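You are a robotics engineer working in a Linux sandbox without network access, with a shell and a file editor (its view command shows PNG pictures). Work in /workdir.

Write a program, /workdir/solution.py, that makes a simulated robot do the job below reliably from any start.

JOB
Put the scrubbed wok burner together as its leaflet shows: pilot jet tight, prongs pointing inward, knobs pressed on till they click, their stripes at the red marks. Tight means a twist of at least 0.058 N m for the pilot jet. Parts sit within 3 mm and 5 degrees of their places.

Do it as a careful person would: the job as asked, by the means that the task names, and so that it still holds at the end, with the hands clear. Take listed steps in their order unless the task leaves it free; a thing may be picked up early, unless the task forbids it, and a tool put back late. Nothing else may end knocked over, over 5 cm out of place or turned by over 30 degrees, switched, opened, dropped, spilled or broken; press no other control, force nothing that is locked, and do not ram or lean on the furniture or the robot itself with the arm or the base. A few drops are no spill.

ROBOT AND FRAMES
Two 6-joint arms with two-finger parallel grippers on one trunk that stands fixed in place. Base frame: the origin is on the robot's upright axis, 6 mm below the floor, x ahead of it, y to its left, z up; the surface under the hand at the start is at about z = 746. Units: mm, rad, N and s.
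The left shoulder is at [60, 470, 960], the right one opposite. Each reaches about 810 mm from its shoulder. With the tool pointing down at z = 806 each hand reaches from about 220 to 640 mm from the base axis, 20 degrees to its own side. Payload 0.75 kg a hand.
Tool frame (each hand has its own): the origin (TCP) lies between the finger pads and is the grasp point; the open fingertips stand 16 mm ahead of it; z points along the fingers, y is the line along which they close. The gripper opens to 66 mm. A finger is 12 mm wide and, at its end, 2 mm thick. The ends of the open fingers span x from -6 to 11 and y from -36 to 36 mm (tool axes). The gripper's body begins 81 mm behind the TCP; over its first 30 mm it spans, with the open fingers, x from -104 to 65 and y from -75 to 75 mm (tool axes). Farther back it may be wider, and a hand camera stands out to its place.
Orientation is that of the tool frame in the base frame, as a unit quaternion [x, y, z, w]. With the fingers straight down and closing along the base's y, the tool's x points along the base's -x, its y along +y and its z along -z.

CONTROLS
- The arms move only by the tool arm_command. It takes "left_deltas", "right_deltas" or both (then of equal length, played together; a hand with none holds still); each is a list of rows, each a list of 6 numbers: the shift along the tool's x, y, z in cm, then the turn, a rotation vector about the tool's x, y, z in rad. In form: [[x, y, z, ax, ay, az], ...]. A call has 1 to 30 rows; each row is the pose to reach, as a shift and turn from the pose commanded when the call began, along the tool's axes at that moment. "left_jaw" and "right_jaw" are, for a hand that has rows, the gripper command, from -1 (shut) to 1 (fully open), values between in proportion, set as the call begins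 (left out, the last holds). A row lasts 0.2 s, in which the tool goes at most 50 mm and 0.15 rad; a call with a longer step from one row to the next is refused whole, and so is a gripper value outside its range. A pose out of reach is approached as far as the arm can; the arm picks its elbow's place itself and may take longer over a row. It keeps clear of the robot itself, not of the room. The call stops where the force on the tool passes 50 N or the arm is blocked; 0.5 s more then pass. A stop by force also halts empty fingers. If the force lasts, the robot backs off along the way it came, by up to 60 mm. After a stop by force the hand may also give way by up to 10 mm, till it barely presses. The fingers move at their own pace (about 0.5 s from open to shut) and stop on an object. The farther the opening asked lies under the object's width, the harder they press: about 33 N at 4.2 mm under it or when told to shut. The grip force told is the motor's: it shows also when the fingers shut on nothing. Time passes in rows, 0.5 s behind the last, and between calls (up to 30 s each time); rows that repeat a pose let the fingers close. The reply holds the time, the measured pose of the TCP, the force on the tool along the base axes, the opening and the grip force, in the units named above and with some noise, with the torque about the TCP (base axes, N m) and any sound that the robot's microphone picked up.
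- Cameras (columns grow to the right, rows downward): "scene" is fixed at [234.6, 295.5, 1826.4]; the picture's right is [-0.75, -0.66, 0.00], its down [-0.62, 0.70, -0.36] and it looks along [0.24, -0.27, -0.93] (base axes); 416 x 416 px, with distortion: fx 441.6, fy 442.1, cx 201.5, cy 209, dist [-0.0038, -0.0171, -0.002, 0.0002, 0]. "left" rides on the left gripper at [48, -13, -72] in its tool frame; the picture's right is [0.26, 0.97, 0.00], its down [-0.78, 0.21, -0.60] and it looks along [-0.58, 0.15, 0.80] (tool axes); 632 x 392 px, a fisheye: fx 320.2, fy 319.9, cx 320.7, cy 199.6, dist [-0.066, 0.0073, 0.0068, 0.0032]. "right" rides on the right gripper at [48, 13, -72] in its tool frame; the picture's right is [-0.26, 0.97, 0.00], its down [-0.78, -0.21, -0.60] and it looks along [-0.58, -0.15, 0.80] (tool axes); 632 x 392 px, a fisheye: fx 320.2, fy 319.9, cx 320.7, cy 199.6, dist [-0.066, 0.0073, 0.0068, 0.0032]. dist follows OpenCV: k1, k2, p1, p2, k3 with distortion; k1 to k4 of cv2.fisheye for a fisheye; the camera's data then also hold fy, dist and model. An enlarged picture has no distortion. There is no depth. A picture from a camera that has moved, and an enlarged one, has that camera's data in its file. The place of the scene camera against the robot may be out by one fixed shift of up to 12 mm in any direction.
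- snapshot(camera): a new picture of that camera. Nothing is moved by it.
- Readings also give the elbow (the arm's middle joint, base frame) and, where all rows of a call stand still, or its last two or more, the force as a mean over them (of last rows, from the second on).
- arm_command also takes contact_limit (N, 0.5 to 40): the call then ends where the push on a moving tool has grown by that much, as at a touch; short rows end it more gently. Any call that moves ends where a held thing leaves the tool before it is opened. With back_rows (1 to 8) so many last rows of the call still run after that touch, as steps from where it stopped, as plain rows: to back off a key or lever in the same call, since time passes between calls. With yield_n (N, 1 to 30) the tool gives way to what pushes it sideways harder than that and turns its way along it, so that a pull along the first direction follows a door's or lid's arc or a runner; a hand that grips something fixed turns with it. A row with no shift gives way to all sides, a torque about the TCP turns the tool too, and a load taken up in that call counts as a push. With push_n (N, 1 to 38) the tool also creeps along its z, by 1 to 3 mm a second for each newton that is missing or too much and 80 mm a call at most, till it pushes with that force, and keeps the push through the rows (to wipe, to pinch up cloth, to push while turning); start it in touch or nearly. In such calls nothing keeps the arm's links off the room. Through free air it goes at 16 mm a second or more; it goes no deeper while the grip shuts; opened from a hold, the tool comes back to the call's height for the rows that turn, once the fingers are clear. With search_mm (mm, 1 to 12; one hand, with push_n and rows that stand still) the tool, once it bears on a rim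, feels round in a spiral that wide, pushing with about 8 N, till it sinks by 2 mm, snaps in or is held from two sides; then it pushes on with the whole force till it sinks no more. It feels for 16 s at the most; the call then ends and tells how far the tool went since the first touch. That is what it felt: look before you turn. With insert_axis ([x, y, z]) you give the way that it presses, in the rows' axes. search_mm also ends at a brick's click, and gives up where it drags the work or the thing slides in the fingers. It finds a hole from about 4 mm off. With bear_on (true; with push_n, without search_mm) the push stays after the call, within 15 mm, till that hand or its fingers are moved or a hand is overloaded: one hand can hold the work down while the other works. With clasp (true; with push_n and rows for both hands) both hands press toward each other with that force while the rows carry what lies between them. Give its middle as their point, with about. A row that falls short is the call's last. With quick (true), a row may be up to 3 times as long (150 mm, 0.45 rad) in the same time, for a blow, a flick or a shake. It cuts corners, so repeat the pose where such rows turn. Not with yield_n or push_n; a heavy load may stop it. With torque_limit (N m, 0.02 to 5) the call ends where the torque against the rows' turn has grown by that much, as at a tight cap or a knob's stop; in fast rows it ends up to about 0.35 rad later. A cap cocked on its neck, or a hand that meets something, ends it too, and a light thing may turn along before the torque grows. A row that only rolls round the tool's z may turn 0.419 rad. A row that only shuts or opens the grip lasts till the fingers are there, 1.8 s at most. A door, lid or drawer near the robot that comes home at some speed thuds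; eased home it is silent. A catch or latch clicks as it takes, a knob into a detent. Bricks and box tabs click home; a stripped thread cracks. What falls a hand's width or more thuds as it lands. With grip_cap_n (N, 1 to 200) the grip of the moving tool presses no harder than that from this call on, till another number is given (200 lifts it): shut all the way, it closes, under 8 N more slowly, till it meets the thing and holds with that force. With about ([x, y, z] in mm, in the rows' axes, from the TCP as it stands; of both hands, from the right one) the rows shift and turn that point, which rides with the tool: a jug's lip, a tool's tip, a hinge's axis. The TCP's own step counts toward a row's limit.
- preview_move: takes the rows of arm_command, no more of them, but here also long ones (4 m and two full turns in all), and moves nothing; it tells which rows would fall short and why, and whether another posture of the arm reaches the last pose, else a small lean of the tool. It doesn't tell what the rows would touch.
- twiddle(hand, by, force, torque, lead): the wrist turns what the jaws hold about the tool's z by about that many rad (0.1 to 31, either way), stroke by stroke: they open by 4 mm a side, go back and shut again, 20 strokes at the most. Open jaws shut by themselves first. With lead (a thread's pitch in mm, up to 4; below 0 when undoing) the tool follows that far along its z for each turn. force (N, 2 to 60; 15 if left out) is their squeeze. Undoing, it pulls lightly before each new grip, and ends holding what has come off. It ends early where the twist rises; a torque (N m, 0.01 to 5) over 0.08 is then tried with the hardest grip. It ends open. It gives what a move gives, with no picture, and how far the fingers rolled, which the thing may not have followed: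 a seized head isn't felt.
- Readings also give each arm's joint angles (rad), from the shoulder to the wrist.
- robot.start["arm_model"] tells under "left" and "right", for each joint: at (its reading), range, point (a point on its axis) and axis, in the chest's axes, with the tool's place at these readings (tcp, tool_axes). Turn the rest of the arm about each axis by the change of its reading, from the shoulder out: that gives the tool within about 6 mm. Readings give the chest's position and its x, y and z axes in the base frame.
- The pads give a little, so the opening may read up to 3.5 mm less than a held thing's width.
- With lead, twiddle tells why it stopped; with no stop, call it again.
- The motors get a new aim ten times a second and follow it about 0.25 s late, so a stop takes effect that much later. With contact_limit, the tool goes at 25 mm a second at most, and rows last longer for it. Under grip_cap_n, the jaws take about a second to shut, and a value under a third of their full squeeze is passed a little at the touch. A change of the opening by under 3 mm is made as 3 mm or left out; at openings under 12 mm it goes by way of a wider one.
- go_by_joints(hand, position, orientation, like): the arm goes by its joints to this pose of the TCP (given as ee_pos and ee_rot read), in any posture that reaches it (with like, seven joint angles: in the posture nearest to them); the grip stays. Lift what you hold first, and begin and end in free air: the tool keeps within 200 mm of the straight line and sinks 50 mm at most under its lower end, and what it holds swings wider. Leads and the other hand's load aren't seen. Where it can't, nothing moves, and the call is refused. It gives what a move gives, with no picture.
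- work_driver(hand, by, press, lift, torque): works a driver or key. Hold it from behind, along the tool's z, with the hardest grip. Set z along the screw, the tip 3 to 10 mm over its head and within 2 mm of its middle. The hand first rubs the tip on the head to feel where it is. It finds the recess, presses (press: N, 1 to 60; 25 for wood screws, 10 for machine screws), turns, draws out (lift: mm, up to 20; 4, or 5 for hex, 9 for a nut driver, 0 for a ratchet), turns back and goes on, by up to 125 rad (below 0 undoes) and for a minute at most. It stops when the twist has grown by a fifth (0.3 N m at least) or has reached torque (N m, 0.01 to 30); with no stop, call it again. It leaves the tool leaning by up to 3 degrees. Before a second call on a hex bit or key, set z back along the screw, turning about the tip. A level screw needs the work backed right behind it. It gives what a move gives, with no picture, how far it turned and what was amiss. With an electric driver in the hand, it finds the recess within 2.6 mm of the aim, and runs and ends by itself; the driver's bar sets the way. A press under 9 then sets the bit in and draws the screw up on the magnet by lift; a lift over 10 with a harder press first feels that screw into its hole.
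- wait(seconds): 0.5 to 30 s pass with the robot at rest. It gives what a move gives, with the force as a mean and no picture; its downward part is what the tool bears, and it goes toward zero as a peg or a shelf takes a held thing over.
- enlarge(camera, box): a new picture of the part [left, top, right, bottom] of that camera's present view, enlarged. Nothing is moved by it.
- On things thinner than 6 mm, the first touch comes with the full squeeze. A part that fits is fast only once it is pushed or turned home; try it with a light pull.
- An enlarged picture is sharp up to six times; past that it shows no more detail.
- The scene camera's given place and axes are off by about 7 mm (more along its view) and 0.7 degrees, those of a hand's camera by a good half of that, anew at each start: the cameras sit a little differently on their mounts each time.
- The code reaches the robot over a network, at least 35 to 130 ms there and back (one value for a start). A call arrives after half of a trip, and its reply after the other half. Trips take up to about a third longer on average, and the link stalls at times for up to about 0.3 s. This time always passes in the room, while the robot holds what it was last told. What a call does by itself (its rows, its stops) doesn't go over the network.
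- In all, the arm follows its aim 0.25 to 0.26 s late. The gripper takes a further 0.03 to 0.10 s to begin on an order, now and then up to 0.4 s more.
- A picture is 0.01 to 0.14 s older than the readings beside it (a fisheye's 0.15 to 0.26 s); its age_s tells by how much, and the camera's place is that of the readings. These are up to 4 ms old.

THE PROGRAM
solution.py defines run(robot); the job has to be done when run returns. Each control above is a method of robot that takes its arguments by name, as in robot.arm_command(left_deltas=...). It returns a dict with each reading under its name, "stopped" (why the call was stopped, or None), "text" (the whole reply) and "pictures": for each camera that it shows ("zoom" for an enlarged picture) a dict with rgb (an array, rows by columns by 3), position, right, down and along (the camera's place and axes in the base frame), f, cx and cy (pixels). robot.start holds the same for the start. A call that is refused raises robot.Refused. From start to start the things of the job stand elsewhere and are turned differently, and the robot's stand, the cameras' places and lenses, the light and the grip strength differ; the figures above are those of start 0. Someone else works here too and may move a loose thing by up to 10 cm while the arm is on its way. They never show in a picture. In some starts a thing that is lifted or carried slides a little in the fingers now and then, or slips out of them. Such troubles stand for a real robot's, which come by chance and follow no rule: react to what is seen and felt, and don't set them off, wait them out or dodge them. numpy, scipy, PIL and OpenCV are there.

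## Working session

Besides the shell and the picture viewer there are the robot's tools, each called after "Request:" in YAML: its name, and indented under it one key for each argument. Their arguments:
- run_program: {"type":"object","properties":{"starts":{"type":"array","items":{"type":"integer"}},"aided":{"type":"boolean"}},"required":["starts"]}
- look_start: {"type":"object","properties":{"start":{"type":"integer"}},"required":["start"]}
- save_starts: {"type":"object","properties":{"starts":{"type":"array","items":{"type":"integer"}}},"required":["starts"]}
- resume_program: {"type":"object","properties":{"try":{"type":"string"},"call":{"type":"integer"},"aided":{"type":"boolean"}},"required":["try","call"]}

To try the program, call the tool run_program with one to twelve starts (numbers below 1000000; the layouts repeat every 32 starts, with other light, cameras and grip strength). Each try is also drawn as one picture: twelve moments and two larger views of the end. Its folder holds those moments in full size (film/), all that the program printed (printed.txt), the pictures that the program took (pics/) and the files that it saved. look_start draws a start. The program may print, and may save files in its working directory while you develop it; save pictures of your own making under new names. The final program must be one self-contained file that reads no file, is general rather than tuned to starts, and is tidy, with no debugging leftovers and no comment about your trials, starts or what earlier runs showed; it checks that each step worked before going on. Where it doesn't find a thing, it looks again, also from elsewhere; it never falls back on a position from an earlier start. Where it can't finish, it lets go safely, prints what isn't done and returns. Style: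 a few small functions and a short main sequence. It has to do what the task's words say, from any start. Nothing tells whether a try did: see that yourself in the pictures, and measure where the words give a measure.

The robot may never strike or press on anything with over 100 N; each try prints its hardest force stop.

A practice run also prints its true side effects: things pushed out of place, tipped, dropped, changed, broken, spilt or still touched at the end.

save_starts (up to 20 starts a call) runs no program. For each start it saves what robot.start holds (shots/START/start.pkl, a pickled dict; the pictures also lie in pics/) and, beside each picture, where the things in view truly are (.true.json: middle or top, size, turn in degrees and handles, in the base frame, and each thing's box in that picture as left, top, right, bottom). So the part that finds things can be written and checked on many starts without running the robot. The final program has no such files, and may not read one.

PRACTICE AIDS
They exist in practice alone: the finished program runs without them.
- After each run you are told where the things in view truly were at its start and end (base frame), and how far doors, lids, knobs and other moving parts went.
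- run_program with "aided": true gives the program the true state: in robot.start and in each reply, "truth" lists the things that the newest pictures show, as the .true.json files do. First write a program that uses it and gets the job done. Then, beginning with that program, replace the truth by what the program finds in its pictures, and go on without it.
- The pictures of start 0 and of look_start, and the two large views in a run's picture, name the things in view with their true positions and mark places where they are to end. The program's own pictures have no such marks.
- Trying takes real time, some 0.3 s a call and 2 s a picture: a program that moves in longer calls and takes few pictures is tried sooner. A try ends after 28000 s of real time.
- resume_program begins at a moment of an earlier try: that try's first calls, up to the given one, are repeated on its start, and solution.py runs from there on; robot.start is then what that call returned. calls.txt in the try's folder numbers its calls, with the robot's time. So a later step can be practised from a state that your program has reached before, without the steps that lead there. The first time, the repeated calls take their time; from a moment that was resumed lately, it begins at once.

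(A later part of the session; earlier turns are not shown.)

```bash
cd /workdir; cat src/6see.py; cat dev/s6.py; cat src/5arm.py
```

```text
# ---------------------------------------------------------------- finding things

def lock(pictures, things, others, sigma, reaches):
    """Corrects the pose of a camera's pictures by things whose places are known; returns the score."""
    M, score, _ = fit(pictures, things, others, sigma=sigma, reaches=reaches)
    for picture in pictures:
        picture.pose = inv(M) @ picture.pose
    return score


def lock_roughly(picture, yaws, reach):
    """Finds the burner in a picture whose pose is only roughly known; returns the score."""
    start, things, tries = picture.pose, [(BODY, ORIGIN), *SURROUNDINGS[:2]], []
    for yaw in yaws:
        picture.pose = turn("z", yaw * DEG) @ start
        (right, down), _ = Outline(picture, things[:2], SURROUNDINGS[1:], 150).slide(reach, 2)
        picture.pose = picture.pose @ motion(np.array([0, 0, 0, down, -right, 0]) / picture.focus[0])
        lock([picture], things, SURROUNDINGS[2:], (20, 20, 20, .08, .08, .1), (16, 12, 8, 5))
        tries.append((lock([picture], things[:1], SURROUNDINGS, (5, .02), (5, 3)), picture.pose))
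    score, picture.pose = max(tries, key=lambda t: t[0])
    return score


def likeness(pictures, kind, points, earlier=()):
    """How much the patch about each point of a grid looks like a kind of part in some pictures, and differs from the same views earlier."""
    (tone, inner, outer, _), match = kind.spot, np.zeros(points.shape[:2])
    r = norm(np.mgrid[-outer - 10:outer + 11:2, -outer - 10:outer + 11:2], axis=0)
    on, around = (r >= inner) & (r <= outer), (r > inner - 10) & (r < outer + 10) & ((r < inner - 2) | (r > outer + 2))
    for k, picture in enumerate(pictures):
        pixels = picture.project(points)
        toned = cv2.remap(picture.tone(tone), pixels.astype("f4"), None, cv2.INTER_LINEAR, borderMode=cv2.BORDER_REPLICATE)
        for old in earlier[k::len(pictures)]:
            toned *= np.clip(norm(picture.at(pixels) - old.at(before := old.project(points)), axis=2) / .03 - 1, 0, 1) * old.holds(before)
        match = np.maximum(match, cv2.filter2D(toned, -1, on / on.sum() - around / around.sum()) * picture.holds(pixels, 15))
    return match


def spots(pictures, kind, known, earlier):
    """Rays from a camera to the patches of its pictures that look most like a kind of part, and did not in earlier pictures."""
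    height, eye = kind.spot[3], pictures[0].pose[:3, 3]
    x, y = np.meshgrid(np.arange(-420, 280, 2), np.arange(-560, 376, 2), indexing="ij")
    points = np.stack([x, y, np.full(x.shape, BOARD_TOP + height)], 2)
    match, stale = likeness(pictures, kind, points), cv2.dilate(likeness(earlier, kind, points), np.ones((7, 7)))
    both = match + likeness([picture for picture in pictures if earlier and picture.fisheye is None], kind, points, earlier)
    peaks = (both == cv2.dilate(both, np.ones((19, 19)))) & (both > .1) & ((x < 160) | (abs(y) > 230))
    rays = unit(points[peaks] + [0, 0, min(kind.shape.middle[2] - height, 0)] - eye)
    rank = (both - .75 * np.minimum(match, stale))[peaks] * np.where(np.isinf(cast(eye, rays, SURROUNDINGS[:1])[0]), 1, .6)
    rays = rays[np.argsort(-rank)]
    return rays[np.isinf(cast(eye, rays, known)[0]) & np.isinf(pictures[0].free(rays))]


def hides(picture, thing):
    """Whether a thing hides the edges that the burner's body has behind it, as it must if it is really there."""
    outline, eye = Outline(picture, [(BODY, ORIGIN)], SURROUNDINGS, 2000), picture.pose[:3, 3]
    behind = np.isfinite(cast(eye, unit(outline.points - eye), [thing])[0])
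    return behind.sum() < 20 or outline.peaks(outline.points, 1)[1][behind, 0].mean() < .5


def attitudes(kind, tilts):
    """Turns of a part that cover all ways to lie at these tilts."""
    rolls = spins(1) if kind.round else spins(12)
    return [yaw @ turn("y", tilt * DEG) @ roll for tilt in tilts for yaw in spins(1 + int(15 * np.sqrt(np.sin(tilt * DEG)))) for roll in rolls]


def evidence(picture, thing, others):
    """The length of a thing's edges that a picture shows, less what would be seen by chance."""
    outline = Outline(picture, [thing], others, 5000)
    return outline.weight @ (outline.peaks(outline.points, 2)[1][:, 0] - .35) if len(outline.points) else 0


def matches(rough, fine, shape, turns, ray, terrain, others):
    """The scores and poses of the best few fits of a shape that lies, turned in one of some ways, about where a ray meets the ground."""
    eye, reach, tries = fine.pose[:3, 3], 26 if shape is PRONG.shape else 13 if rough is fine else 20, []
    for R in turns:
        T = terrain.landing(shape, R, eye, ray)
        scale, outline = norm(apply(T, shape.middle) - eye) / rough.focus[0], Outline(rough, [(shape, T)], others, 60)
        if len(outline.points) > 8:
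            pixels, score = outline.slide(int(reach / scale), max(1, round(reach / 16 / scale)))
            tries.append((score, shift(*rough.pose[:3, :2] @ pixels * scale) @ T))
    for picture, keep, reaches in ((rough, 20, (12, 7) if rough is fine else (6, 4, 3)), (fine, 4, (9, 5, 3))):
        best, tries = sorted(tries, key=lambda t: -t[0])[:keep], []
        for _, T in best:
            T = terrain.landing(shape, T, eye, unit(apply(T, shape.middle) - eye))
            M, score, _ = fit([picture], [(shape, T)], others, sigma=(3, 3, 1, .15, .15, .15), reaches=reaches, count=200)
            tries.append((score, M @ T))
    return tries


def search(picture, kind, ray, terrain, others, fallen):
    """The score, pose and evidence of a part that lies, any way up, about where a ray meets the ground.

    A good fit in a usual attitude settles the matter; but a crown or ring that may have fallen looks much the same upside down."""
    shape, found, overturned = kind.shape, [], fallen and kind in (CROWN, RING, FLAME)
    odd = [0, 15, 30] + [90, 150, 165] * overturned if kind.heavy else range(0, 181, 30)
    coarse = picture.shrunk(min((BOARD_TOP - picture.pose[2, 3]) / ray[2] / picture.focus[0] / np.sqrt(shape.radius / 14), 1))
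    for tilts, rough, trust in (([180] * overturned, picture, 1), (kind.tilts, picture, 1), (odd, coarse, .8)):
        found += [(score, T, trust * evidence(picture, (shape, T), others))
                  for score, T in matches(rough, picture, shape, attitudes(kind, tilts), ray, terrain, others) if hides(picture, (shape, T))]
        best = max(found, key=lambda t: t[2], default=(0, None, 0))
        if best[0] > .66 and tilts is kind.tilts:
            break
    return best


def track(picture, shape, T, spread, others, doubt):
    """The score, pose and spread of a thing in a picture, given a rough pose and the spread of that.

    doubt is the spread of the picture's own pose. A thing that shows far from where it was expected is taken to have moved."""
    middle, eye, wide = apply(T, shape.middle), picture.pose[:3, 3], spread + blur(1, .06)
    scale, sigma, tries = norm(middle - eye) / picture.focus[0], np.sqrt(np.diag(wide)), []
    reach = int(np.clip((2 * sigma[:3].max() + shape.radius * np.median(sigma[3:])) / scale, 6, 40))
    for k, start in enumerate([*np.zeros((2, 6)), *np.eye(6)[3:], *-np.eye(6)[3:]]):
        guess = about(middle, motion(1.3 * wide @ (start / sigma))) @ T
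        outline = Outline(picture, [(shape, guess)], others, 100)
        if len(outline.points) > 8:
            if k:
                guess = shift(*picture.pose[:3, :2] @ outline.slide(reach, 2)[0] * scale) @ guess
            guess = fit([picture], [(shape, guess)], others, sigma=wide, reaches=(min(reach, 20), min(reach, 10), 6) if k else (8, 5), count=200)[0] @ guess
            off = twist_of(about(-middle, guess @ inv(T)))
            tries.append((evidence(picture, (shape, guess), others) - off @ np.linalg.solve(wide, off), guess))
    if not tries:
        return np.nan, T, spread
    guess, loose = max(tries, key=lambda t: t[0])[1], blur(3, .1)
    M, score, cov = fit([picture], [(shape, guess)], others, sigma=loose, reaches=(4, 3))
    seen, ray, off = inv(cov) - inv(loose), np.r_[.01 * (middle - eye), 0, 0, 0], twist_of(about(-middle, M @ guess @ inv(T)))
    seen = np.linalg.solve(4 * np.eye(6) + seen @ (doubt + np.outer(ray, ray)), seen)
    surprise = off @ np.linalg.solve(np.eye(6) + seen @ spread, seen) @ off
    spread = inv(seen + inv(spread) / max(surprise / 4, 1))
    return score, about(middle, motion(spread @ seen @ off)) @ T, spread


from util import *
import glob,os,collections
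def filled(picture, kind, T, others):
    eye, points = picture.pose[:3, 3], apply(T, kind.shape.cloud(5))
    rays, pixels = unit(points - eye), picture.project(points)
    shown = (np.minimum(cast(eye, rays, others)[0], picture.free(rays)) > norm(points - eye, axis=1)) & picture.holds(pixels)
    return picture.tone(kind.spot[0])[tuple(np.rint(pixels[shown]).astype(int).T[::-1])].sum() / (shown.sum() + 1)
R=collections.defaultdict(list)
for f in sorted(glob.glob('/workdir/runs/053*/s[0-9]*.pkl')):
    run,n=f.split('/')[-2],int(f[-8:-4]);p,d=sload(run,n);sc,T,ev=d['result'];k=KINDS[d['kind']]
    if T is None or sc<.42 or k is GUARD: continue
    m=apply(T,k.shape.middle);ray=unit(m-p.pose[:3,3]);ok=any(norm(np.cross(c-m,ray))<14 for c,t in d['true'])
    R[k.name,'S',ok].append(filled(p,k,T,d['back']))
rng=np.random.default_rng(0)
for d in sorted(glob.glob('/workdir/runs/05[123]*')+glob.glob('/workdir/runs/04[35]*')):
    if not os.path.exists(d+'/log.txt'): continue
    for l in open(d+'/log.txt'):
        m=re.match(r'\[(\d+)\] +track (\w+ \w+) (\S+) .*truth\[(.*)\] t(\d+)',l)
        if m and float(m[3])>.5 and norm(np.array(m[4].split(),float))<5 and rng.random()<.25 and 'guard' not in l and os.path.exists(d+'/t%04d.pkl'%int(m[1])):
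            p,x=tload(d.split('/')[-1]+'/',int(m[1]));R[m[2],'T',True].append(filled(p,KINDS[m[2]],x['result'][1],[(BODY,ORIGIN),*SURROUNDINGS,*[(KINDS[k].shape,T) for k,T in x['others']]]))
for k in sorted(R): print(k,len(R[k]),np.percentile(R[k],[0,5,25,50,75,95]))
# ---------------------------------------------------------------- cameras and arms

class Mishap(Exception):
    """A step did not go as planned."""


class Camera:
    def __init__(self, robot, name, hands):
        self.robot, self.name, self.hands = robot, name, hands
        self.lens = Picture(robot.start["pictures"][name])
        self.mount = self.lens.given

    def pose(self):
        return ORIGIN

    def eye(self):
        return self.pose() @ self.mount

    def picture(self, reply):
        return Picture(next(iter(reply["pictures"].values())), self.eye(), [m for hand in self.hands for m in hand.shapes()])

    def snapshot(self):
        return self.picture(self.robot.snapshot(camera=self.name))

    def zoom(self, point, radius):
        """An enlarged picture of a ball about a point."""
        self.lens.pose, size = self.eye(), self.lens.size
        half = np.clip(self.lens.focus[0] * radius / norm(point - self.eye()[:3, 3]), size[0] / 12, size[1] / 2 - 1)
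        centre = np.clip(self.lens.project(point), half, size - half)
        return self.picture(self.robot.enlarge(camera=self.name, box=[int(v) for v in (*(centre - half), *(centre + half))]))

    def look(self, point):
        return self.zoom(point, 105) if norm(point - self.eye()[:3, 3]) > 165 else self.snapshot()


class Arm(Camera):
    """An arm with its camera. Its joints stick, so each is aimed past its goal by the play that friction leaves it."""
    STIFFNESS = np.array([240, 240, 270, 60, 115, 40]) * 1000
    ERRORS = np.array([.03, .015, .015, .04, .03, .05, 25, 25, 15, .6, .6, 1, .007, .007, .005])
    PAD = np.array([3.6, 0, 12])

    def __init__(self, robot, name, hands):
        super().__init__(robot, name, hands)
        self.side = 1 if name == "left" else -1
        self.shoulder = self.base = shift(60, 470 * self.side, 960)
        self.errors, self.sightings, self.held, self.latest, self.clicks, self.stops = np.zeros(15), [], None, None, 0, 0
        self.note(robot.start)
        self.mount = self.bracket = inv(self.pose()) @ self.lens.given
        self.aim, self.way = self.angles, np.zeros(6)

    def note(self, reply):
        self.reply, self.opening = reply, reply[self.name + "_opening"]
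        reading = shift(*reply[self.name + "_ee_pos"])
        reading[:3, :3] = Rotation.from_quat(reply[self.name + "_ee_rot"]).as_matrix()
        angles = backward(inv(self.shoulder) @ reading, 0)
        if self.held:
            self.held.pose = self.pose(angles) @ inv(self.pose()) @ self.held.pose
        self.angles = angles
        self.support = reply.get(self.name + "_mean force", reply[self.name + "_wrist_force"])[2]
        self.clicks += any(sound in str(reply.get("heard")) for sound in ("snap", "click"))

    @property
    def load(self):
        """The weight in the hand; a heavy part is reckoned heavier for each time that the arm has stalled."""
        return self.held.kind.weight + 2.5 * self.stops * self.held.kind.heavy if self.held else 0

    def pose(self, q=None, errors=None):
        errors = self.errors if errors is None else errors
        return shift(*errors[6:9]) @ self.base @ forward((self.angles if q is None else q) + errors[:6])

    def solve(self, T):
        return backward(inv(shift(*self.errors[6:9]) @ self.base) @ T) - self.errors[:6]

    def inward(self, T):
        """The level way from a pose to the shoulder."""
        return (self.base - T)[:2, 3] + self.errors[6:8]

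    def raised(self, q, height):
        """A posture with the tool higher: by the elbow as far as the shoulder is overloaded, and else by the shoulder."""
        stretch = np.clip(height / FOREARM, 0, max(q[2] - .2, 0)) * overloaded(q, self.load)
        q, before = q + stretch * np.array([0, 0, -1, 0, np.cos(q[3]), 0]), forward(q)[2, 3]
        return q - max(before + height - forward(q)[2, 3], 0) / norm(forward(q)[:2, 3]) * np.eye(6)[1]

    def shapes(self):
        return [(shape, self.pose()) for shape in (fingertips(round(self.opening)), knuckles(round(self.opening)), PALM)]

    def bulk(self, q):
        """Points on the hand and around the forearm."""
        forearm = self.base @ turn("z", q[0]) @ turn("y", q[1]) @ shift(z=UPPER_ARM) @ turn("y", q[2])
        return np.r_[apply(self.pose(q), hand_cloud(40)[::7]), apply(forearm, lathe([(45, z) for z in range(0, 331, 55)], 6)).reshape(-1, 3)]

    def calibrate(self, angles, eye, pivot, spread):
        """Refits the errors of the joints' zeros, the shoulder's place and the camera's mount, given where the camera was seen."""
        self.sightings.append((angles, shift(*-pivot), inv(eye) @ shift(*pivot), inv(np.linalg.cholesky(spread + blur(.4, .002)))))
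        q, before, after, weights = map(np.array, zip(*self.sightings))

        def mount(errors):
            return about(self.PAD, motion(errors[9:])) @ self.bracket

        def misfit(errors):
            off = weights @ twist_of(before @ self.pose(q, errors) @ mount(errors) @ after)[..., None]
            return np.r_[off.ravel(), errors / self.ERRORS]
        self.errors = least_squares(misfit, self.errors, loss="soft_l1", x_scale=self.ERRORS).x
        self.mount = mount(self.errors)

    def jacobian(self, q, point):
        """How a point of the tool shifts, and the tool turns, with each joint."""
        now, moved = self.pose(q) @ shift(*point), self.pose(q + 1e-5 * np.eye(6)) @ shift(*point)
        return np.c_[moved[:, :3, 3] - now[:3, 3], twist_of(moved @ inv(now))[:, 3:]].T / 1e-5

    def lead(self, q):
        """How far the joints must be aimed past a posture, for their friction and the weight of the arm and its load."""
        play = np.array([2.2, 1.75 * moment(q), 7, 3.2, 3.5, 1.7])
        return (self.way * play - [0, play[1] + 7, 9, 0, 0, 0]) / 1000 + self.load * self.jacobian(q, self.PAD)[2] / self.STIFFNESS

    def send(self, aims, opening=None, **options):
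        """Plays one row for each set of joint aims."""
        if opening is not None:
            options[self.name + "_jaw"] = float(np.clip(opening / 33 - 1, -1, 1))
        for first in range(0, len(aims), 30):
            chunk = np.array(aims[first:first + 30])
            rows = twist_of(inv(forward(self.aim)) @ forward(chunk)) * np.repeat([.1, 1], 3)
            try:
                self.note(self.robot.arm_command(**{self.name + "_deltas": rows.tolist()}, **options))
            except self.robot.Refused as refusal:
                raise Mishap(f"the {self.name} arm refuses to move") from refusal
            self.aim = chunk[-1]
            if self.reply["stopped"] or "out of reach" in self.reply["text"]:
                self.stops += bool(self.reply["stopped"]) and "left the tool" not in self.reply["stopped"]
                self.relax()
                raise Mishap(f"the {self.name} arm was stopped")

    def relax(self):
        """Makes the arm aim at where it is."""
        self.aim, self.way = self.angles, np.zeros(6)
        with suppress(self.robot.Refused):
            self.jump(self.angles + self.lead(self.angles))

    def jaws(self, opening, force=200):
        self.send([self.aim] * 3, opening, grip_cap_n=force)

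    def jump(self, q):
        """Goes to joint angles by the robot's own means, which also tells what it is then aiming at."""
        T = self.shoulder @ forward(q)
        like = np.insert((q + [0, -CROOK, CROOK, 0, 0, 0]) * np.where([1, 0, 0, 1, 0, 1], -self.side, 1), 2, 0)
        self.note(self.robot.go_by_joints(hand=self.name, position=T[:3, 3].tolist(), like=like.tolist(),
                                          orientation=Rotation.from_matrix(T[:3, :3]).as_quat().tolist()))
        self.aim, self.way = q, np.zeros(6)

    def follow(self, *corners, pace=30, opening=None, rest=1, trim=0):
        """Moves through sets of joint angles, by about pace mm a row; a loaded shoulder is raised no faster than it can follow."""
        last, aims = self.angles, [self.aim]
        for q in corners:
            self.way = np.where(abs(q - last) > 4e-4, np.sign(q - last), self.way)
            last, aim, rows = q, q + trim + self.lead(q), 2
            while rows > 1:
                climb = (aims[-1] - aim)[1] / max(.012 * (11 - moment(aims[-1], self.load)), .008) * (self.load > 1)
                rows = int(max(sweep(aims[-1], aim) / pace, climb)) + 1
                aims.append(aims[-1] + (aim - aims[-1]) / rows)
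        self.send(aims[1:] + aims[-1:] * rest, opening)

    def nudge(self, *corners, rest=0):
        """Moves on by a little, keeping whatever lies between the joints and their aims."""
        self.follow(*corners, rest=rest, trim=self.aim - self.angles - self.lead(self.angles))

    def reach(self, T, opening=None):
        """Moves to a pose nearby, or as close as the length of the arm and the strength of its shoulder allow."""
        q = self.solve(T)
        stretch = max(self.angles[1] - q[1], 0) if overloaded(self.angles, self.load) else 0
        q += min(stretch, (q[2] - .2) / 2) * np.array([0, 1, -2, 0, 1, 0])
        if abs(q - self.angles).max() > 1.5 or (q < LOWEST - .08).any() or (q > HIGHEST + [0, .02, 0, .08, .06, .08]).any():
            raise Mishap("out of reach")
        self.follow(q, pace=20, opening=opening)

    def heave(self, T):
        """Moves to a pose and pulls upward a little with the shoulder; aimed much higher than it can follow, it would only jam."""
        self.follow(q := self.solve(T), q - .04 * np.eye(6)[1], pace=18)

    def lower(self, goal, point=PAD, within=1.2, push=3.5):
        """Lowers a point of the tool onto its goal; tells whether it met something on the way.

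        The waist and the wrist, which stick least, keep it within so many mm of the plumb line; with None it gives way sideways."""
        weights, reluctance = np.array([1, 1, 0, 25, 25, 25]), np.diag([150, 1e5, 1e5, 15, 15, 8])
        for _ in range(50):
            off = np.r_[apply(goal, point) - apply(self.pose(), point), twist_of(goal @ inv(self.pose()))[3:]]
            height, astray = -off[2], max(norm(off[:2]) - within, 0) if within else 0
            if height < .8 and not astray:
                break
            J = self.jacobian(self.angles, point)
            A = J * weights[:, None] * bool(within)
            steer = np.linalg.solve(A.T @ A + reluctance ** 2, A.T @ (off * weights))
            step = min(height - 4 * astray, height / 3 + 1.5, 10 if within or height > 40 else 3) + J[2] @ steer
            self.nudge(self.solve(shift(z=-max(step, 0)) @ self.pose()) + steer)
            if self.support > self.idle + push:
                return True
        return False

    def feel(self, floor, point, push):
        """Lowers a point of the tool to a height while rocking at the waist; tells whether it got there.

        Where it lands on a rim the yielding arm rubs it outward, so that it scans a patch of some mm for the hole."""
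        for _ in range(10):
            self.nudge(*[self.solve(shift(z=-.7 * k) @ self.pose()) + [swing * .002, 0, 0, 0, 0, 0] for k, swing in enumerate((1, -1, 1, -1, 0), 1)])
            if apply(self.pose(), point)[2] < floor or self.support > self.idle + push:
                break
        return apply(self.pose(), point)[2] < floor

    def press(self, point, force):
        """Presses a point of the tool straight down with so many newtons."""
        self.send([self.angles + self.trail - force * self.jacobian(self.angles, point)[2] / self.STIFFNESS] * 2)

    def tare(self):
        """Sets shoulder and elbow going downward and notes the force that the free hand then feels, and how it trails its aim."""
        q = self.solve(shift(z=-1) @ self.pose())
        q[1:3] = np.maximum(q, self.angles + .0005)[1:3]
        self.nudge(q, rest=1)
        self.idle, self.trail, self.trend = self.support, self.aim - self.angles, self.way

    def alight(self, goal, **options):
        """Lowers the hand to a pose, or onto what it meets before."""
        self.tare()
        self.lower(goal, **options)
        self.ease()

    def drag(self, way):
        """Slides what the fingers grip sideways; returns how far they went."""
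        before = self.pose()
        self.follow(self.solve(shift(*way) @ before), pace=6)
        self.nudge(self.solve(shift(*way) @ before))
        return (self.pose() - before)[:2, 3]

    def ease(self):
        """Stops pressing."""
        self.send([self.angles + self.trail + (self.aim - self.angles - self.trail) * k for k in (.66, .33, 0)])
        self.way = self.trend
```

```bash
cd /workdir; cat src/1geo.py src/2parts.py src/3vis.py src/4kin.py
```

```text
"""Assembles the wok burner: every part is found, gripped and seated by fitting its shape to the cameras' pictures."""
from contextlib import suppress
from copy import copy
from functools import lru_cache
from itertools import product

import cv2
import numpy as np
from numpy.linalg import inv, norm
from scipy.optimize import least_squares
from scipy.spatial.distance import cdist
from scipy.spatial.transform import Rotation

# ---------------------------------------------------------------- poses (4 x 4, mm)

DEG, ORIGIN = np.pi / 180, np.eye(4)


def shift(x=0.0, y=0.0, z=0.0):
    T = np.eye(4)
    T[:3, 3] = x, y, z
    return T


def motion(twist):
    """The pose for three shifts and a rotation vector."""
    T = shift(*twist[:3])
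    T[:3, :3] = Rotation.from_rotvec(twist[3:]).as_matrix()
    return T


def twist_of(T):
    return np.concatenate([T[..., :3, 3], Rotation.from_matrix(T[..., :3, :3]).as_rotvec()], -1)


def turn(axis, angle):
    T, c, s = np.tile(np.eye(4), np.shape(angle) + (1, 1)), np.cos(angle), np.sin(angle)
    i, j = {"x": (1, 2), "y": (2, 0), "z": (0, 1)}[axis]
    T[..., i, i], T[..., i, j], T[..., j, i], T[..., j, j] = c, -s, s, c
    return T


def spins(count):
    return turn("z", np.arange(count) * 2 * np.pi / count)


def apply(T, points):
    return np.asarray(points, float) @ T[:3, :3].T + T[:3, 3]


def unit(v):
    return v / np.maximum(norm(v, axis=-1, keepdims=True), 1e-9)


def blur(mm, rad):
    """The covariance of a pose that is known to within so much."""
    return np.diag(np.r_[np.broadcast_to(mm, 3), np.broadcast_to(rad, 3)] ** 2)


def about(point, T):
    """The motion T, done about a point."""
    return shift(*point) @ T @ shift(*-np.asarray(point, float))


# ---------------------------------------------------------------- shapes

# How each material looks: brightness, yellowness, redness.
IRON, BRASS, STEEL, BOWL = (.25, 0, 0), (.6, .7, .1), (.7, 0, 0), (.36, .08, .03)
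RED, WHITE, BLUE, BENCH, MIRROR = (.12, .3, .7), (.8, 0, 0), (.42, -.4, -.15), (.6, 0, 0), (.4, -.2, -.07)


def lathe(profile, sides=48):
    """Rings of a body of revolution; the profile (radius, height) runs outward along its foot first."""
    a = np.arange(sides) * 2 * np.pi / sides
    return np.array([np.c_[r * np.cos(a), r * np.sin(a), np.full(sides, z)] for r, z in profile])


def boxes(*levels):
    """Rings of a stack of rectangles (x0, x1, y0, y1, z)."""
    return np.array([[(x0, y0, z), (x1, y0, z), (x1, y1, z), (x0, y1, z)] for x0, x1, y0, y1, z in levels], float)


def capped(rings, centre=None):
    """Closes both ends of a stack of rings."""
    ends = [np.tile(r.mean(0) if centre is None else [*centre, r[0, 2]], (len(r), 1)) for r in (rings[0], rings[-1])]
    return np.array([ends[0], *rings, ends[1]])


def block(x0, x1, y0, y1, z0, z1):
    return capped(boxes((x0, x1, y0, y1, z0), (x0, x1, y0, y1, z1)))


class Shape:
    """A surface of quads, made of pieces (rings, look), with its edges and a cloud of points on it."""

    def __init__(self, *pieces, rounding=0):
        self.rounding, quads, looks, edges, sides = rounding, [], [], [], []
        for rings, look in pieces:
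            ahead = np.roll(rings, -1, 1)
            q = np.stack([rings[:-1], ahead[:-1], ahead[1:], rings[1:]], 2)
            n = unit(np.cross(q[:, :, 2] - q[:, :, 0], q[:, :, 3] - q[:, :, 1]))
            none = np.zeros_like(n[:1])
            edges += [np.stack([rings, ahead], 2), np.stack([rings[:-1], rings[1:]], 2)]
            sides += [np.stack([np.r_[none, n], np.r_[n, none]], 2), np.stack([np.roll(n, 1, 1), n], 2)]
            quads.append(q.reshape(-1, 4, 3))
            looks.append(np.tile(look, (len(quads[-1]), 1)))
        self.quads, self.looks = np.concatenate(quads), np.concatenate(looks)
        self.normals = unit(np.cross(self.quads[:, 2] - self.quads[:, 0], self.quads[:, 3] - self.quads[:, 1]))
        self.edges = np.concatenate([e.reshape(-1, 2, 3) for e in edges])
        self.sides = np.concatenate([s.reshape(-1, 2, 3) for s in sides])
        self.sharp = (self.sides[:, 0] * self.sides[:, 1]).sum(1) < .9
        corners = self.quads.reshape(-1, 3)
        self.middle = (corners.min(0) + corners.max(0)) / 2
        self.radius = norm(corners - self.middle, axis=1).max()

    def contours(self, eye):
        """For each crease and outline that faces an eye: its two ends, and the first of them as it shows on a rounded edge."""
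        height, both = (self.sides * (eye - self.edges[:, :1])).sum(2, keepdims=True), self.sides.sum(1, keepdims=True)
        facing = (height > 0).sum(1, keepdims=True)
        outward = unit(np.where(facing == 1, (abs(height[:, ::-1]) * self.sides).sum(1, keepdims=True), both))
        inset = self.rounding * (outward - 2 * both / np.maximum((both * both).sum(2, keepdims=True), 1))
        return np.concatenate([self.edges, self.edges[:, :1] + inset], 1)[np.where(self.sharp, facing.ravel() > 0, facing.ravel() == 1)]

    @lru_cache(None)
    def cloud(self, spacing):
        points = []
        for a, b, c, d in self.quads:
            s = np.linspace(0, 1, int(max(norm(b - a), norm(c - d)) / spacing) + 2)[:, None, None]
            t = np.linspace(0, 1, int(max(norm(d - a), norm(c - b)) / spacing) + 2)[None, :, None]
            points.append(((a + s * (b - a)) * (1 - t) + (d + s * (c - d)) * t).reshape(-1, 3))
        points = np.concatenate(points)
        return points[np.unique(np.round(points / (.8 * spacing)), axis=0, return_index=True)[1]]


def cast(eye, rays, things):
    """Distance and shaded look of what each ray meets among the things (shape, pose)."""
    depth, look = np.full(len(rays), np.inf), np.full((len(rays), 3), np.nan)
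    for shape, T in things:
        origin, d = apply(inv(T), eye), rays @ T[:3, :3]
        to = shape.middle - origin
        near = np.flatnonzero((d @ to > np.sqrt(max(to @ to - shape.radius ** 2, 0))) | (norm(to) < shape.radius))
        height = ((shape.quads[:, 0] - origin) * shape.normals).sum(1)
        front = np.flatnonzero(height < -1e-6)
        if not len(near) or not len(front):
            continue
        q, d32 = shape.quads[front] - origin, d[near].astype("f4")
        walls = np.cross(np.roll(q, -1, 1), q).astype("f4")
        inside = d32 @ walls[:, 0].T >= 0
        for k in (1, 2, 3):
            inside &= d32 @ walls[:, k].T >= 0
        ray, face = np.nonzero(inside)
        ray, face = near[ray], front[face]
        t = height[face] / np.minimum((d[ray] * shape.normals[face]).sum(1), -1e-9)
        order = np.argsort(-t)
        order = order[t[order] < depth[ray[order]]]
        ray, face = ray[order], face[order]
        depth[ray], look[ray] = t[order], shape.looks[face]
        look[ray, 0] *= .35 + .65 * np.clip(1.4 * shape.normals[face] @ T[2, :3], 0, 1)
    return depth, look


# ---------------------------------------------------------------- the burner, its parts and the gripper
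# The world frame lies in the middle of the burner, on the deck of its body, with x pointing away from the knobs.

DECK, BOARD_TOP, TABLE_TOP = np.array([-25, 0, 0]), -45, -57
SOCKETS = [turn("z", a * DEG) @ shift(-101) for a in (-135, 135, 45, -45)]
HOLDERS = [shift(-146, 178.5 + 52 * k, BOARD_TOP) for k in range(4)]
STUD, SHAFTS = shift(-64), [shift(-131, 50), shift(-131, -50)]


def sleeve(T, height):
    outer, inner = (-14.6, 14.6, -10.6, 10.6), (-10.6, 10.6, -6.6, 6.6)
    return apply(T, boxes((*outer, -3), (*outer, height), (*inner, height), (*inner, -3)))


def patch(*corners):
    return capped(np.array([corners], float))[1:]


BODY = Shape((lathe([(73, 1), (0, 1)]), BOWL), (lathe([(77, -3), (77, 5.5), (75.5, 7), (73, 7), (73, 1)]), STEEL),
             (lathe([(31, 1), (31, 6.5), (29.5, 8), (27, 8), (27, 1)], 32), IRON),
             (lathe([(8.7, 1), (8.7, 16.5), (7.2, 18), (3.8, 18)], 24), BRASS), (lathe([(3.8, 18), (0, 18)], 24), IRON),
             (apply(STUD, lathe([(6, 1), (6, 2.8), (3, 2.8), (3, 10.6), (2, 12.3), (0, 12.3)], 16)), BRASS),
             *[(apply(T, lathe([(11, -3), (11, 3.2), (2.9, 3.2), (2.9, 13.3), (2.1, 14.4), (0, 14.4)], 24)), BRASS) for T in SHAFTS],
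             *[(apply(T, patch((20.8, 0, .05), (28, -4.3, .05), (28, 4.3, .05))), RED) for T in SHAFTS],
             *[(sleeve(T, 16), IRON) for T in SOCKETS])
CASING = Shape((block(-158.5, 110, -110, 110, BOARD_TOP, 0), STEEL), rounding=4)
BOARD = Shape((block(-180, 160, -370, 370, TABLE_TOP, BOARD_TOP), BLUE), *[(sleeve(T, 14), BLUE) for T in HOLDERS])
TABLE = Shape((block(-420, 300, -595, 700, TABLE_TOP - 30, TABLE_TOP), BENCH))
SURROUNDINGS = [(CASING, ORIGIN), (BOARD, ORIGIN), (TABLE, ORIGIN)]


def mirrored(rings, opening, look):
    rings = capped(np.array(rings, float)) + [0, opening / 2 + .2, 0]
    return (rings, look), ((rings * [1, -1, 1])[:, ::-1], look)


@lru_cache(None)
def fingertips(opening):
    return Shape(*mirrored([[(-15.1, 3.45, -25), (20.85, 3.45, -25), (16.3, 19.7, -25), (-11, 19.7, -25)],
                            [(-1.43, 0, 16), (8.8, 0, 16), (8.2, 1.8, 16), (-1, 1.8, 16)]], opening, (0, 0, 0)))


@lru_cache(None)
def knuckles(opening):
    return Shape(*mirrored(boxes((-30, 27, 5, 28, -72), (-23, 27, 4, 27, -46), (-21, 27, 4, 25, -38), (-16, 21, 3, 20, -24)), opening, IRON))


PALM = Shape(*[(block(*b), IRON) for b in ((-21, 24, -75, 75, -100, -72), (-66, 24, -32, 32, -200, -97),
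                                           (-113, -65, -28, 28, -140, -95), (40, 66, -27, 27, -95, -69))])
CAMERA = 48, 0, -72


def hand_cloud(opening):
    """Points on a hand and between its fingers."""
    return np.concatenate([*(fingertips(round(opening * k)).cloud(5) for k in (.3, .65, 1)), knuckles(round(opening)).cloud(12), PALM.cloud(12)])


def grips(point, across, reach, width, opening, slants=(0, 60), penalty=0):
    """Tool poses, in a part's frame, that pinch it across an axis at a point, from a range of slants about that axis."""
    line = shift(*point) @ {"x": turn("z", np.pi / 2), "y": ORIGIN, "z": turn("x", np.pi / 2)}[across]
    return [dict(pose=line @ turn("y", np.pi + slant * DEG) @ flip @ shift(-3.6, 0, -reach), width=width, opening=opening, penalty=penalty)
            for slant in range(-175, 181, 5) if slants[0] <= abs(slant) <= slants[1] for flip in spins(2)]


class Kind:
    """A sort of part: its shape and grips, how deep it enters its seat, and how it shows from above."""

    def __init__(self, name, shape, grips, depth, spot, tilts=(0,), round=True, drop=0, weight=.5):
        self.name, self.shape, self.grips, self.depth, self.spot, self.tilts, self.round = name, shape, grips, depth, spot, tilts, round
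        self.alike, self.drop, self.weight, self.heavy = spins(36 if round else 1), drop, weight, weight >= 3


JET = Kind("pilot jet", Shape((lathe([(0, 0), (3.2, 0)], 16), IRON), (lathe([(3.2, 0), (7, 0), (7, 11.6), (0, 11.6)], 24), BRASS),
                              (lathe([(7.5, 11.6), (7.5, 29.8), (3.5, 36.5), (0, 36.5)], 6), BRASS),
                              (lathe([(3.9, 34), (3.9, 39.3), (2.2, 40.2), (0, 40.2)], 16), BRASS)),
           grips((0, 0, 22), "y", 14, 14, 30, (0, 95)) + grips((0, 0, 20), "z", 14.5, 40, 54, (0, 0), 6)
           + [grip for z in (8, 18, 28) for grip in grips((0, 0, z), "y", 14, 14, 23, (85, 95), 8)], 7.8, ("brass", 0, 11, 10), (90,))
INNER = Kind("inner burner", Shape((lathe([(9.5, 0), (16, 0), (16, 19.8), (21, 34.2), (21, 40), (12.8, 40), (11.85, 39), (11.85, 20),
                                           (9.5, 20), (9.5, 0)], 32), IRON)),
             grips((0, 0, 36), "y", 8, 42, 60) + grips((0, 0, 12), "y", 13, 32, 50, (85, 140), 6), 17, ("iron", 0, 21, 35))
CROWN = Kind("flame crown", Shape((lathe([(0, 0), (11.2, 0)], 32), MIRROR),
                                  (lathe([(11.2, 0), (11.2, 7.2), (21, 7.2), (21, 18.3), (16.5, 22.2), (0, 23)], 32), BRASS)),
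             grips((0, 0, 15), "y", 13, 42, 60, (0, 140)), 7, ("brass", 0, 21, 18))
RING = Kind("burner ring", Shape((lathe([(33.8, 0), (51, 0), (53, 2), (53, 24), (51, 26), (36, 26), (36, 31.6), (34.5, 33), (32, 33),
                                         (32, 1.8), (33.8, 0)]), IRON)),
            grips((0, 42, 33.5), "y", -3, 22, 36, (0, 25)) + grips((0, 42.5, 1.5), "y", 2, 21, 36, (150, 180))
            + grips((0, 34, 29), "y", 16, 4, 16, (0, 50), 40), 7, ("iron", 32, 53, 24), (0, 12), drop=13, weight=5)
FLAME = Kind("flame ring", Shape((lathe([(38.8, 0), (53, 0), (53, 12.8), (50.6, 16), (36.8, 16), (36.8, 2), (38.8, 0)]), BRASS)),
             grips((0, 44.5, 19.5), "y", 4, 16, 32) + grips((0, 44.5, -2), "y", 4, 16, 32, (140, 180)),
             7, ("brass", 37, 53, 14), (0, 12), drop=10, weight=3)
GUARD = Kind("wind guard", Shape((lathe([(78, 46), (78, 1.7), (79.5, 0), (81.2, 0), (81.2, 46)], 64), MIRROR),
                                 (lathe([(81.2, 46), (78, 46)], 64), WHITE)), grips((0, 79.5, 38), "y", 8, 4, 18), 7, ("edge", 77, 82, 46), weight=3)
PRONG_SIDE = np.array([(-10, 0), (10, 0), (10, 54.8), (45, 54.8), (45, 64), (0, 82), (-10, 82)])
PRONG_GRIPS = (grips((4, 0, 68), "y", 6, 12, 30, (0, 70)) + grips((24, 0, 64), "y", 10, 12, 30, (0, 70), 1)
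               + grips((17.5, 0, 60), "x", 10, 55, 66, (0, 70), 2) + grips((17.5, 0, 60), "x", 16, 55, 66, (0, 70), 6)
               + [grip for z in (20, 42) for grip in grips((0, 0, z), "x", 14, 20, 34, (75, 115), 6)])
PRONG = Kind("wok prong", Shape((apply(turn("x", np.pi / 2), capped(np.array([np.insert(PRONG_SIDE, 2, y, 1) for y in (-6, 6)]), (0, 65))), IRON),
                                rounding=1.3),
             [grip for grip in PRONG_GRIPS if norm(apply(grip["pose"], CAMERA)[:2] * [.7, 1]) > 26], 16, ("iron", 0, 12, 12), (0, 57, 90), False, weight=2)
SOCKET = Kind("socket", Shape((sleeve(ORIGIN, 16), IRON)), grips((0, 0, 11), "y", 12, 21, 40), 0, None, round=False)
KNOB = Kind("gas knob", Shape((lathe([(0, 0), (3.4, 0)], 16), (-.5, .3, .5)), (lathe([(3.4, 0), (18.8, 0), (18.8, 11.4), (0, 11.4)], 32), RED),
                              (block(-18.2, 18.2, -5.6, 5.6, 11.4, 29.6), RED),
                              (patch((2.6, -1.6, 29.8), (18, -1.6, 29.8), (18, 1.6, 29.8), (2.6, 1.6, 29.8)), WHITE)),
            grips((0, 0, 21), "y", 12, 11, 30, (0, 90)) + grips((0, 0, 17), "x", 12, 36, 54, (0, 130), 3), 11, ("red", 0, 18, 15), (0, 30), False)


# ---------------------------------------------------------------- pictures and fitting

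class Picture:
    """A camera's picture, as brightness, yellowness and redness, with its lens, its pose and what blocks its view."""

    def __init__(self, data, pose=None, masks=()):
        self.given = shift(*data["position"])
        self.given[:3, :3] = Rotation.from_matrix(np.c_[data["right"], data["down"], data["along"]]).as_matrix()
        self.pose = self.given if pose is None else pose
        self.masks = [(shape, inv(self.pose) @ T) for shape, T in masks]
        self.focus = np.array([data["f"], data.get("fy", data["f"])])
        self.centre = np.array([data["cx"], data["cy"]]) - .5
        self.fisheye = data["dist"] if data.get("model") == "fisheye" else None
        self.rgb = data["rgb"]
        r, g, b = cv2.split(cv2.GaussianBlur(self.rgb.astype("f4") / 255, (0, 0), .8))
        gain = 1 / (cv2.GaussianBlur((r + g + b) / 3, (0, 0), 8) + .3)
        self.look = cv2.merge([.2 * (r + g + b), np.minimum(r, g) - b + .3 * (r - b), r - g]) * gain[..., None]
        self.size = np.array(self.rgb.shape[1::-1])

    def shrunk(self, factor):
        """The same picture with fewer pixels."""
        small = copy(self)
        small.look = cv2.GaussianBlur(cv2.resize(self.look, None, fx=factor, fy=factor, interpolation=cv2.INTER_AREA), (0, 0), .6)
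        small.focus, small.centre, small.size = self.focus * factor, (self.centre + .5) * factor - .5, np.array(small.look.shape[1::-1])
        return small

    def tone(self, name):
        """How much each pixel is of a tone, from 0 to 1."""
        r, g, b = cv2.split(cv2.GaussianBlur(self.rgb.astype("f4") / 255, (0, 0), 1))
        red, yellow, blue = np.array([r - g, np.minimum(r, g) - b, b - r]) / (r + g + b + .1)
        factors = {"red": [red / .3], "brass": [yellow / .2, 2.5 - red / .1], "iron": [2.5 - np.maximum(r, b) / .2, 1.3 - blue / .15],
                   "edge": [norm(np.gradient(self.look, axis=(0, 1)), axis=(0, 3)) / .06]}
        return np.clip(factors[name], 0, 1).prod(0)

    def project(self, points):
        p = apply(inv(self.pose), points)
        if self.fisheye is None:
            return self.centre + self.focus * p[..., :2] / np.maximum(p[..., 2:], 1e-3)
        r = norm(p[..., :2], axis=-1, keepdims=True) + 1e-9
        a = np.minimum(np.arctan2(r, p[..., 2:]), 1.3)
        return self.centre + self.focus * p[..., :2] / r * a * np.polyval([*self.fisheye[::-1], 1], a * a)

    def holds(self, pixels, margin=3):
        inside = ((pixels > margin) & (pixels < self.size - 1 - margin)).all(-1)
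        return inside if self.fisheye is None else inside & (norm(pixels - self.centre, axis=-1) < 305)

    def free(self, rays):
        """How far the view is free along these rays."""
        return cast(np.zeros(3), rays @ self.pose[:3, :3], self.masks)[0]

    def at(self, pixels):
        flat = pixels.reshape(len(pixels), -1, 2).astype("f4")
        return cv2.remap(self.look, flat, None, cv2.INTER_LINEAR, borderMode=cv2.BORDER_REPLICATE).reshape(*pixels.shape[:-1], 3)


class Outline:
    """Points on the edges that some things should show in a picture, and the change of look across each."""

    def __init__(self, picture, things, others=(), count=500):
        self.picture, eye = picture, picture.pose[:3, 3]
        ends = np.concatenate([apply(T, shape.contours(apply(inv(T), eye))) for shape, T in things])
        a, b = ends[:, 0], ends[:, 1]
        length = norm(unit(b - eye) - unit(a - eye), axis=1) * picture.focus[0]
        length *= picture.holds(picture.project((a + b) / 2)) | (length > 40)
        marks = np.arange(1.5, length.sum(), spacing := max(3, length.sum() / (2 * count)))
        k = np.searchsorted(np.cumsum(length), marks)
        along = (np.cumsum(length)[k] - marks) / length[k]
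        points, tangent = b[k] + along[:, None] * (a - b)[k], unit(b - a)[k]
        keep = picture.holds(picture.project(points))
        points, tangent, inset = points[keep], tangent[keep], (ends[:, 2] - a)[k[keep]]
        rays, distance = unit(points - eye), norm(points - eye, axis=1)
        across = unit(np.cross(rays, tangent)) / picture.focus[0]
        fan = np.concatenate([rays, rays - 1.6 * across, rays + 1.6 * across])
        depth, look = cast(eye, fan, [*things, *others])
        depth, look = depth.reshape(3, -1), look.reshape(3, -1, 3)
        step = look[2] - look[1]
        keep = (depth[0] > distance - .5) & (depth[1:].max(0) > distance - 6) & ~(norm(step, axis=1) < .06)
        aside = across * (3 + picture.focus[0] / 150)
        keep[keep] = picture.free(np.r_[(rays - aside)[keep], (rays + aside)[keep]]).reshape(2, -1).min(0) > distance[keep] - 2
        self.points, self.step = (points + inset)[keep], step[keep]
        self.normal = unit(picture.project(self.points + (across * distance[:, None])[keep]) - picture.project(self.points))
        self.contrast = np.clip(np.nan_to_num(norm(self.step, axis=1), nan=.2) / .3, .3, 1)
        self.weight = self.contrast / self.overlap(spacing)

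    def overlap(self, spacing):
        """How many edges fall together in the picture at each point."""
        pixels = self.picture.project(self.points).astype("f4")
        across, along = [abs(n @ pixels.T - (n * pixels).sum(1)[:, None]) for n in np.array([self.normal, self.normal[:, ::-1] * [1, -1]], "f4")]
        return (np.maximum(1 - along / np.float32(spacing), 0) * (across < 1.5)).sum(1)

    def response(self, pixels):
        """How well the picture changes as expected at these pixels (points x places x 2), from 0 to 1."""
        n = self.normal[:, None]
        change = self.picture.at(pixels + n) - self.picture.at(pixels - n)
        signed, size = (change * unit(np.nan_to_num(self.step))[:, None]).sum(2), norm(change, axis=2)
        return np.where(np.isnan(self.step[:, :1]), .7 * size, np.maximum(signed, 0) + .15 * size)

    def peaks(self, points, reach):
        """Offsets along the normals and strengths of the four best edges near each point."""
        s = np.arange(-reach - 1, reach + 1.1, .5 if reach < 8 else 1)
        start = self.picture.project(points)
        line = start[:, None] + s[None, :, None] * self.normal[:, None]
        side = self.normal[:, None, ::-1] * [1.2, -1.2]
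        r = (self.response(line - side) + self.response(line) + self.response(line + side)) / 3
        a, b, c = r[:, :-2], r[:, 1:-1], r[:, 2:]
        strength = np.where((b > a) & (b >= c), b, 0)
        place = s[1:-1] + (s[1] - s[0]) * np.clip((c - a) / (2 * np.maximum(2 * b - a - c, 1e-9)), -.5, .5)
        best = np.argsort(-strength, 1)[:, :4]
        strength = np.take_along_axis(strength, best, 1) / (.06 * self.contrast[:, None])
        return (start * self.normal).sum(1)[:, None] + np.take_along_axis(place, best, 1), strength ** 2 / (1 + strength ** 2)

    def slide(self, reach, stride=1):
        """The shift in the picture, within reach, at which the outline fits best, and its score."""
        g, pixels, scores = np.arange(-reach, reach + 1, stride), self.picture.project(self.points)[:, None], []
        shifts = np.stack(np.meshgrid(g, g), 2).reshape(-1, 2)
        for batch in np.array_split(shifts, 1 + len(shifts) // 1000):
            r = self.response(pixels + batch) / (.06 * self.contrast[:, None])
            scores += list(self.weight @ (r * r / (1 + r * r)) / (self.weight.sum() + 3))
        return shifts[np.argmax(scores)], max(scores)


def fit(pictures, things, others=(), pivot=None, sigma=(10, .1), reaches=(12, 5, 3), count=500):
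    """The rigid motion of the things that makes their edges meet those in the pictures, its score and covariance.

    sigma gives the spread expected of the shift and of the turn about the pivot: two or six numbers, or a covariance."""
    pivot = apply(things[0][1], things[0][0].middle) if pivot is None else pivot
    prior = inv(sigma) if np.ndim(sigma) == 2 else np.diag(np.repeat(sigma, 6 // len(sigma)) ** -2.)
    x, score, info = np.zeros(6), 0., prior
    for reach in reaches:
        M = about(pivot, motion(x))
        outlines = [Outline(p, [(s, M @ T) for s, T in things], others, count) for p in pictures]
        outlines = [(o, apply(inv(M), o.points), *o.peaks(o.points, reach)) for o in outlines if len(o.points) > 5]
        if not outlines:
            return M, 0., inv(prior)
        for width in np.geomspace(reach / 2, max(reach / 6, .7), 5):
            M, info, pull, met, due = about(pivot, motion(x)), prior.copy(), -prior @ x, 0, 3
            for o, points, places, strength in outlines:
                p = apply(M, points)
                now = o.picture.project(p)
                slope = np.stack([((o.picture.project(p + .01 * e) - now) * o.normal).sum(1) * 100 for e in np.eye(3)], 1)
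                J = np.c_[slope, np.cross(p - pivot - x[:3], slope)]
                gap = places - (now * o.normal).sum(1)[:, None]
                w = strength * np.exp(-gap ** 2 / (2 * width ** 2))
                w *= (o.weight / (w.sum(1) + .15) / (4 * width ** 2))[:, None]
                info += J.T @ (J * w.sum(1)[:, None])
                pull += J.T @ (w * gap).sum(1)
                met += o.weight @ (strength * np.exp(-gap ** 2 / 4.5)).max(1)
                due += o.weight.sum()
            step = np.linalg.solve(info, pull)
            x, score = np.r_[x[:3] + step[:3], twist_of(motion(step) @ motion(x))[3:]], met / due
    return about(pivot, motion(x)), score, inv(info)


# ---------------------------------------------------------------- the arms' geometry

UPPER_ARM, FOREARM, HAND, CROOK, STRENGTH = 305.85, 300., 199.75, .196, 10.7
LOWEST, HIGHEST = np.array([-2, -.9, .26, -2.95, .2, -2.95]), np.array([2, 1.2 + CROOK, 2.3, 2.95, 2.12, 2.95])


def forward(q):
    """The tool's pose, seen from the shoulder, for the joint angles q."""
    a, b, c, d, e, f = np.moveaxis(np.asarray(q), -1, 0)
    return (turn("z", a) @ turn("y", b) @ shift(z=UPPER_ARM) @ turn("y", c) @ shift(z=FOREARM)
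            @ turn("z", d) @ turn("y", e) @ turn("z", f) @ shift(z=HAND))


def backward(T, bend=.2):
    """The joint angles for tool poses seen from the shoulder; where they are out of reach the elbow keeps the least bend."""
    w = T[..., :3, 3] - HAND * T[..., :3, 2]
    waist = np.arctan2(w[..., 1], w[..., 0])
    elbow = np.arccos(np.clip(((w * w).sum(-1) - UPPER_ARM ** 2 - FOREARM ** 2) / (2 * UPPER_ARM * FOREARM), -1, np.cos(bend)))
    shoulder = np.arctan2(norm(w[..., :2], axis=-1), w[..., 2]) - np.arctan2(FOREARM * np.sin(elbow), UPPER_ARM + FOREARM * np.cos(elbow))
    M = turn("y", -shoulder - elbow) @ turn("z", -waist) @ T
    return np.stack([waist, shoulder, elbow, np.arctan2(M[..., 1, 2], M[..., 0, 2]), np.arccos(np.clip(M[..., 2, 2], -1, 1)),
                     np.arctan2(M[..., 2, 1], -M[..., 2, 0])], -1)


def sweep(a, b):
    """The length (mm) of an even move between two postures, at its fastest; a radian of the tool's turn counts as 320."""
    T = forward(np.linspace(a, b, 9))
    steps = 8 * twist_of(inv(T[:-1]) @ T[1:]).reshape(8, 2, 3)
    return max((norm(steps, axis=2) * [1, 320]).max(), 200 * abs(b - a).max())


def moment(q, weight=0):
    """The moment (N m) about the shoulder of the arm and of a weight (N) in its hand."""
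    b, c = q[..., 1], q[..., 2]
    return (15.8 * UPPER_ARM * np.sin(b) + 7.5 * FOREARM * np.sin(b + c) + (4 + weight) * norm(forward(q)[..., :2, 3], axis=-1)) / 1000


def overloaded(q, weight, limit=STRENGTH):
    """Whether a weight is held so far out that the shoulder can still lower it, but no longer raise it."""
    return moment(q, weight) > limit


def strain(q):
    """How awkward postures are: infinite past the joints' limits, and growing toward them."""
    slack = np.minimum(q - LOWEST, HIGHEST - q)
    cost = (np.maximum(1 - slack / [.1, .12, .4, .2, .2, .2], 0) ** 2) @ [1, 3, 6, 2, 2, 2] + 6 * np.maximum(.8 - q[..., 4], 0) ** 2
    return np.where(slack.min(-1) > 0, cost, np.inf)
```

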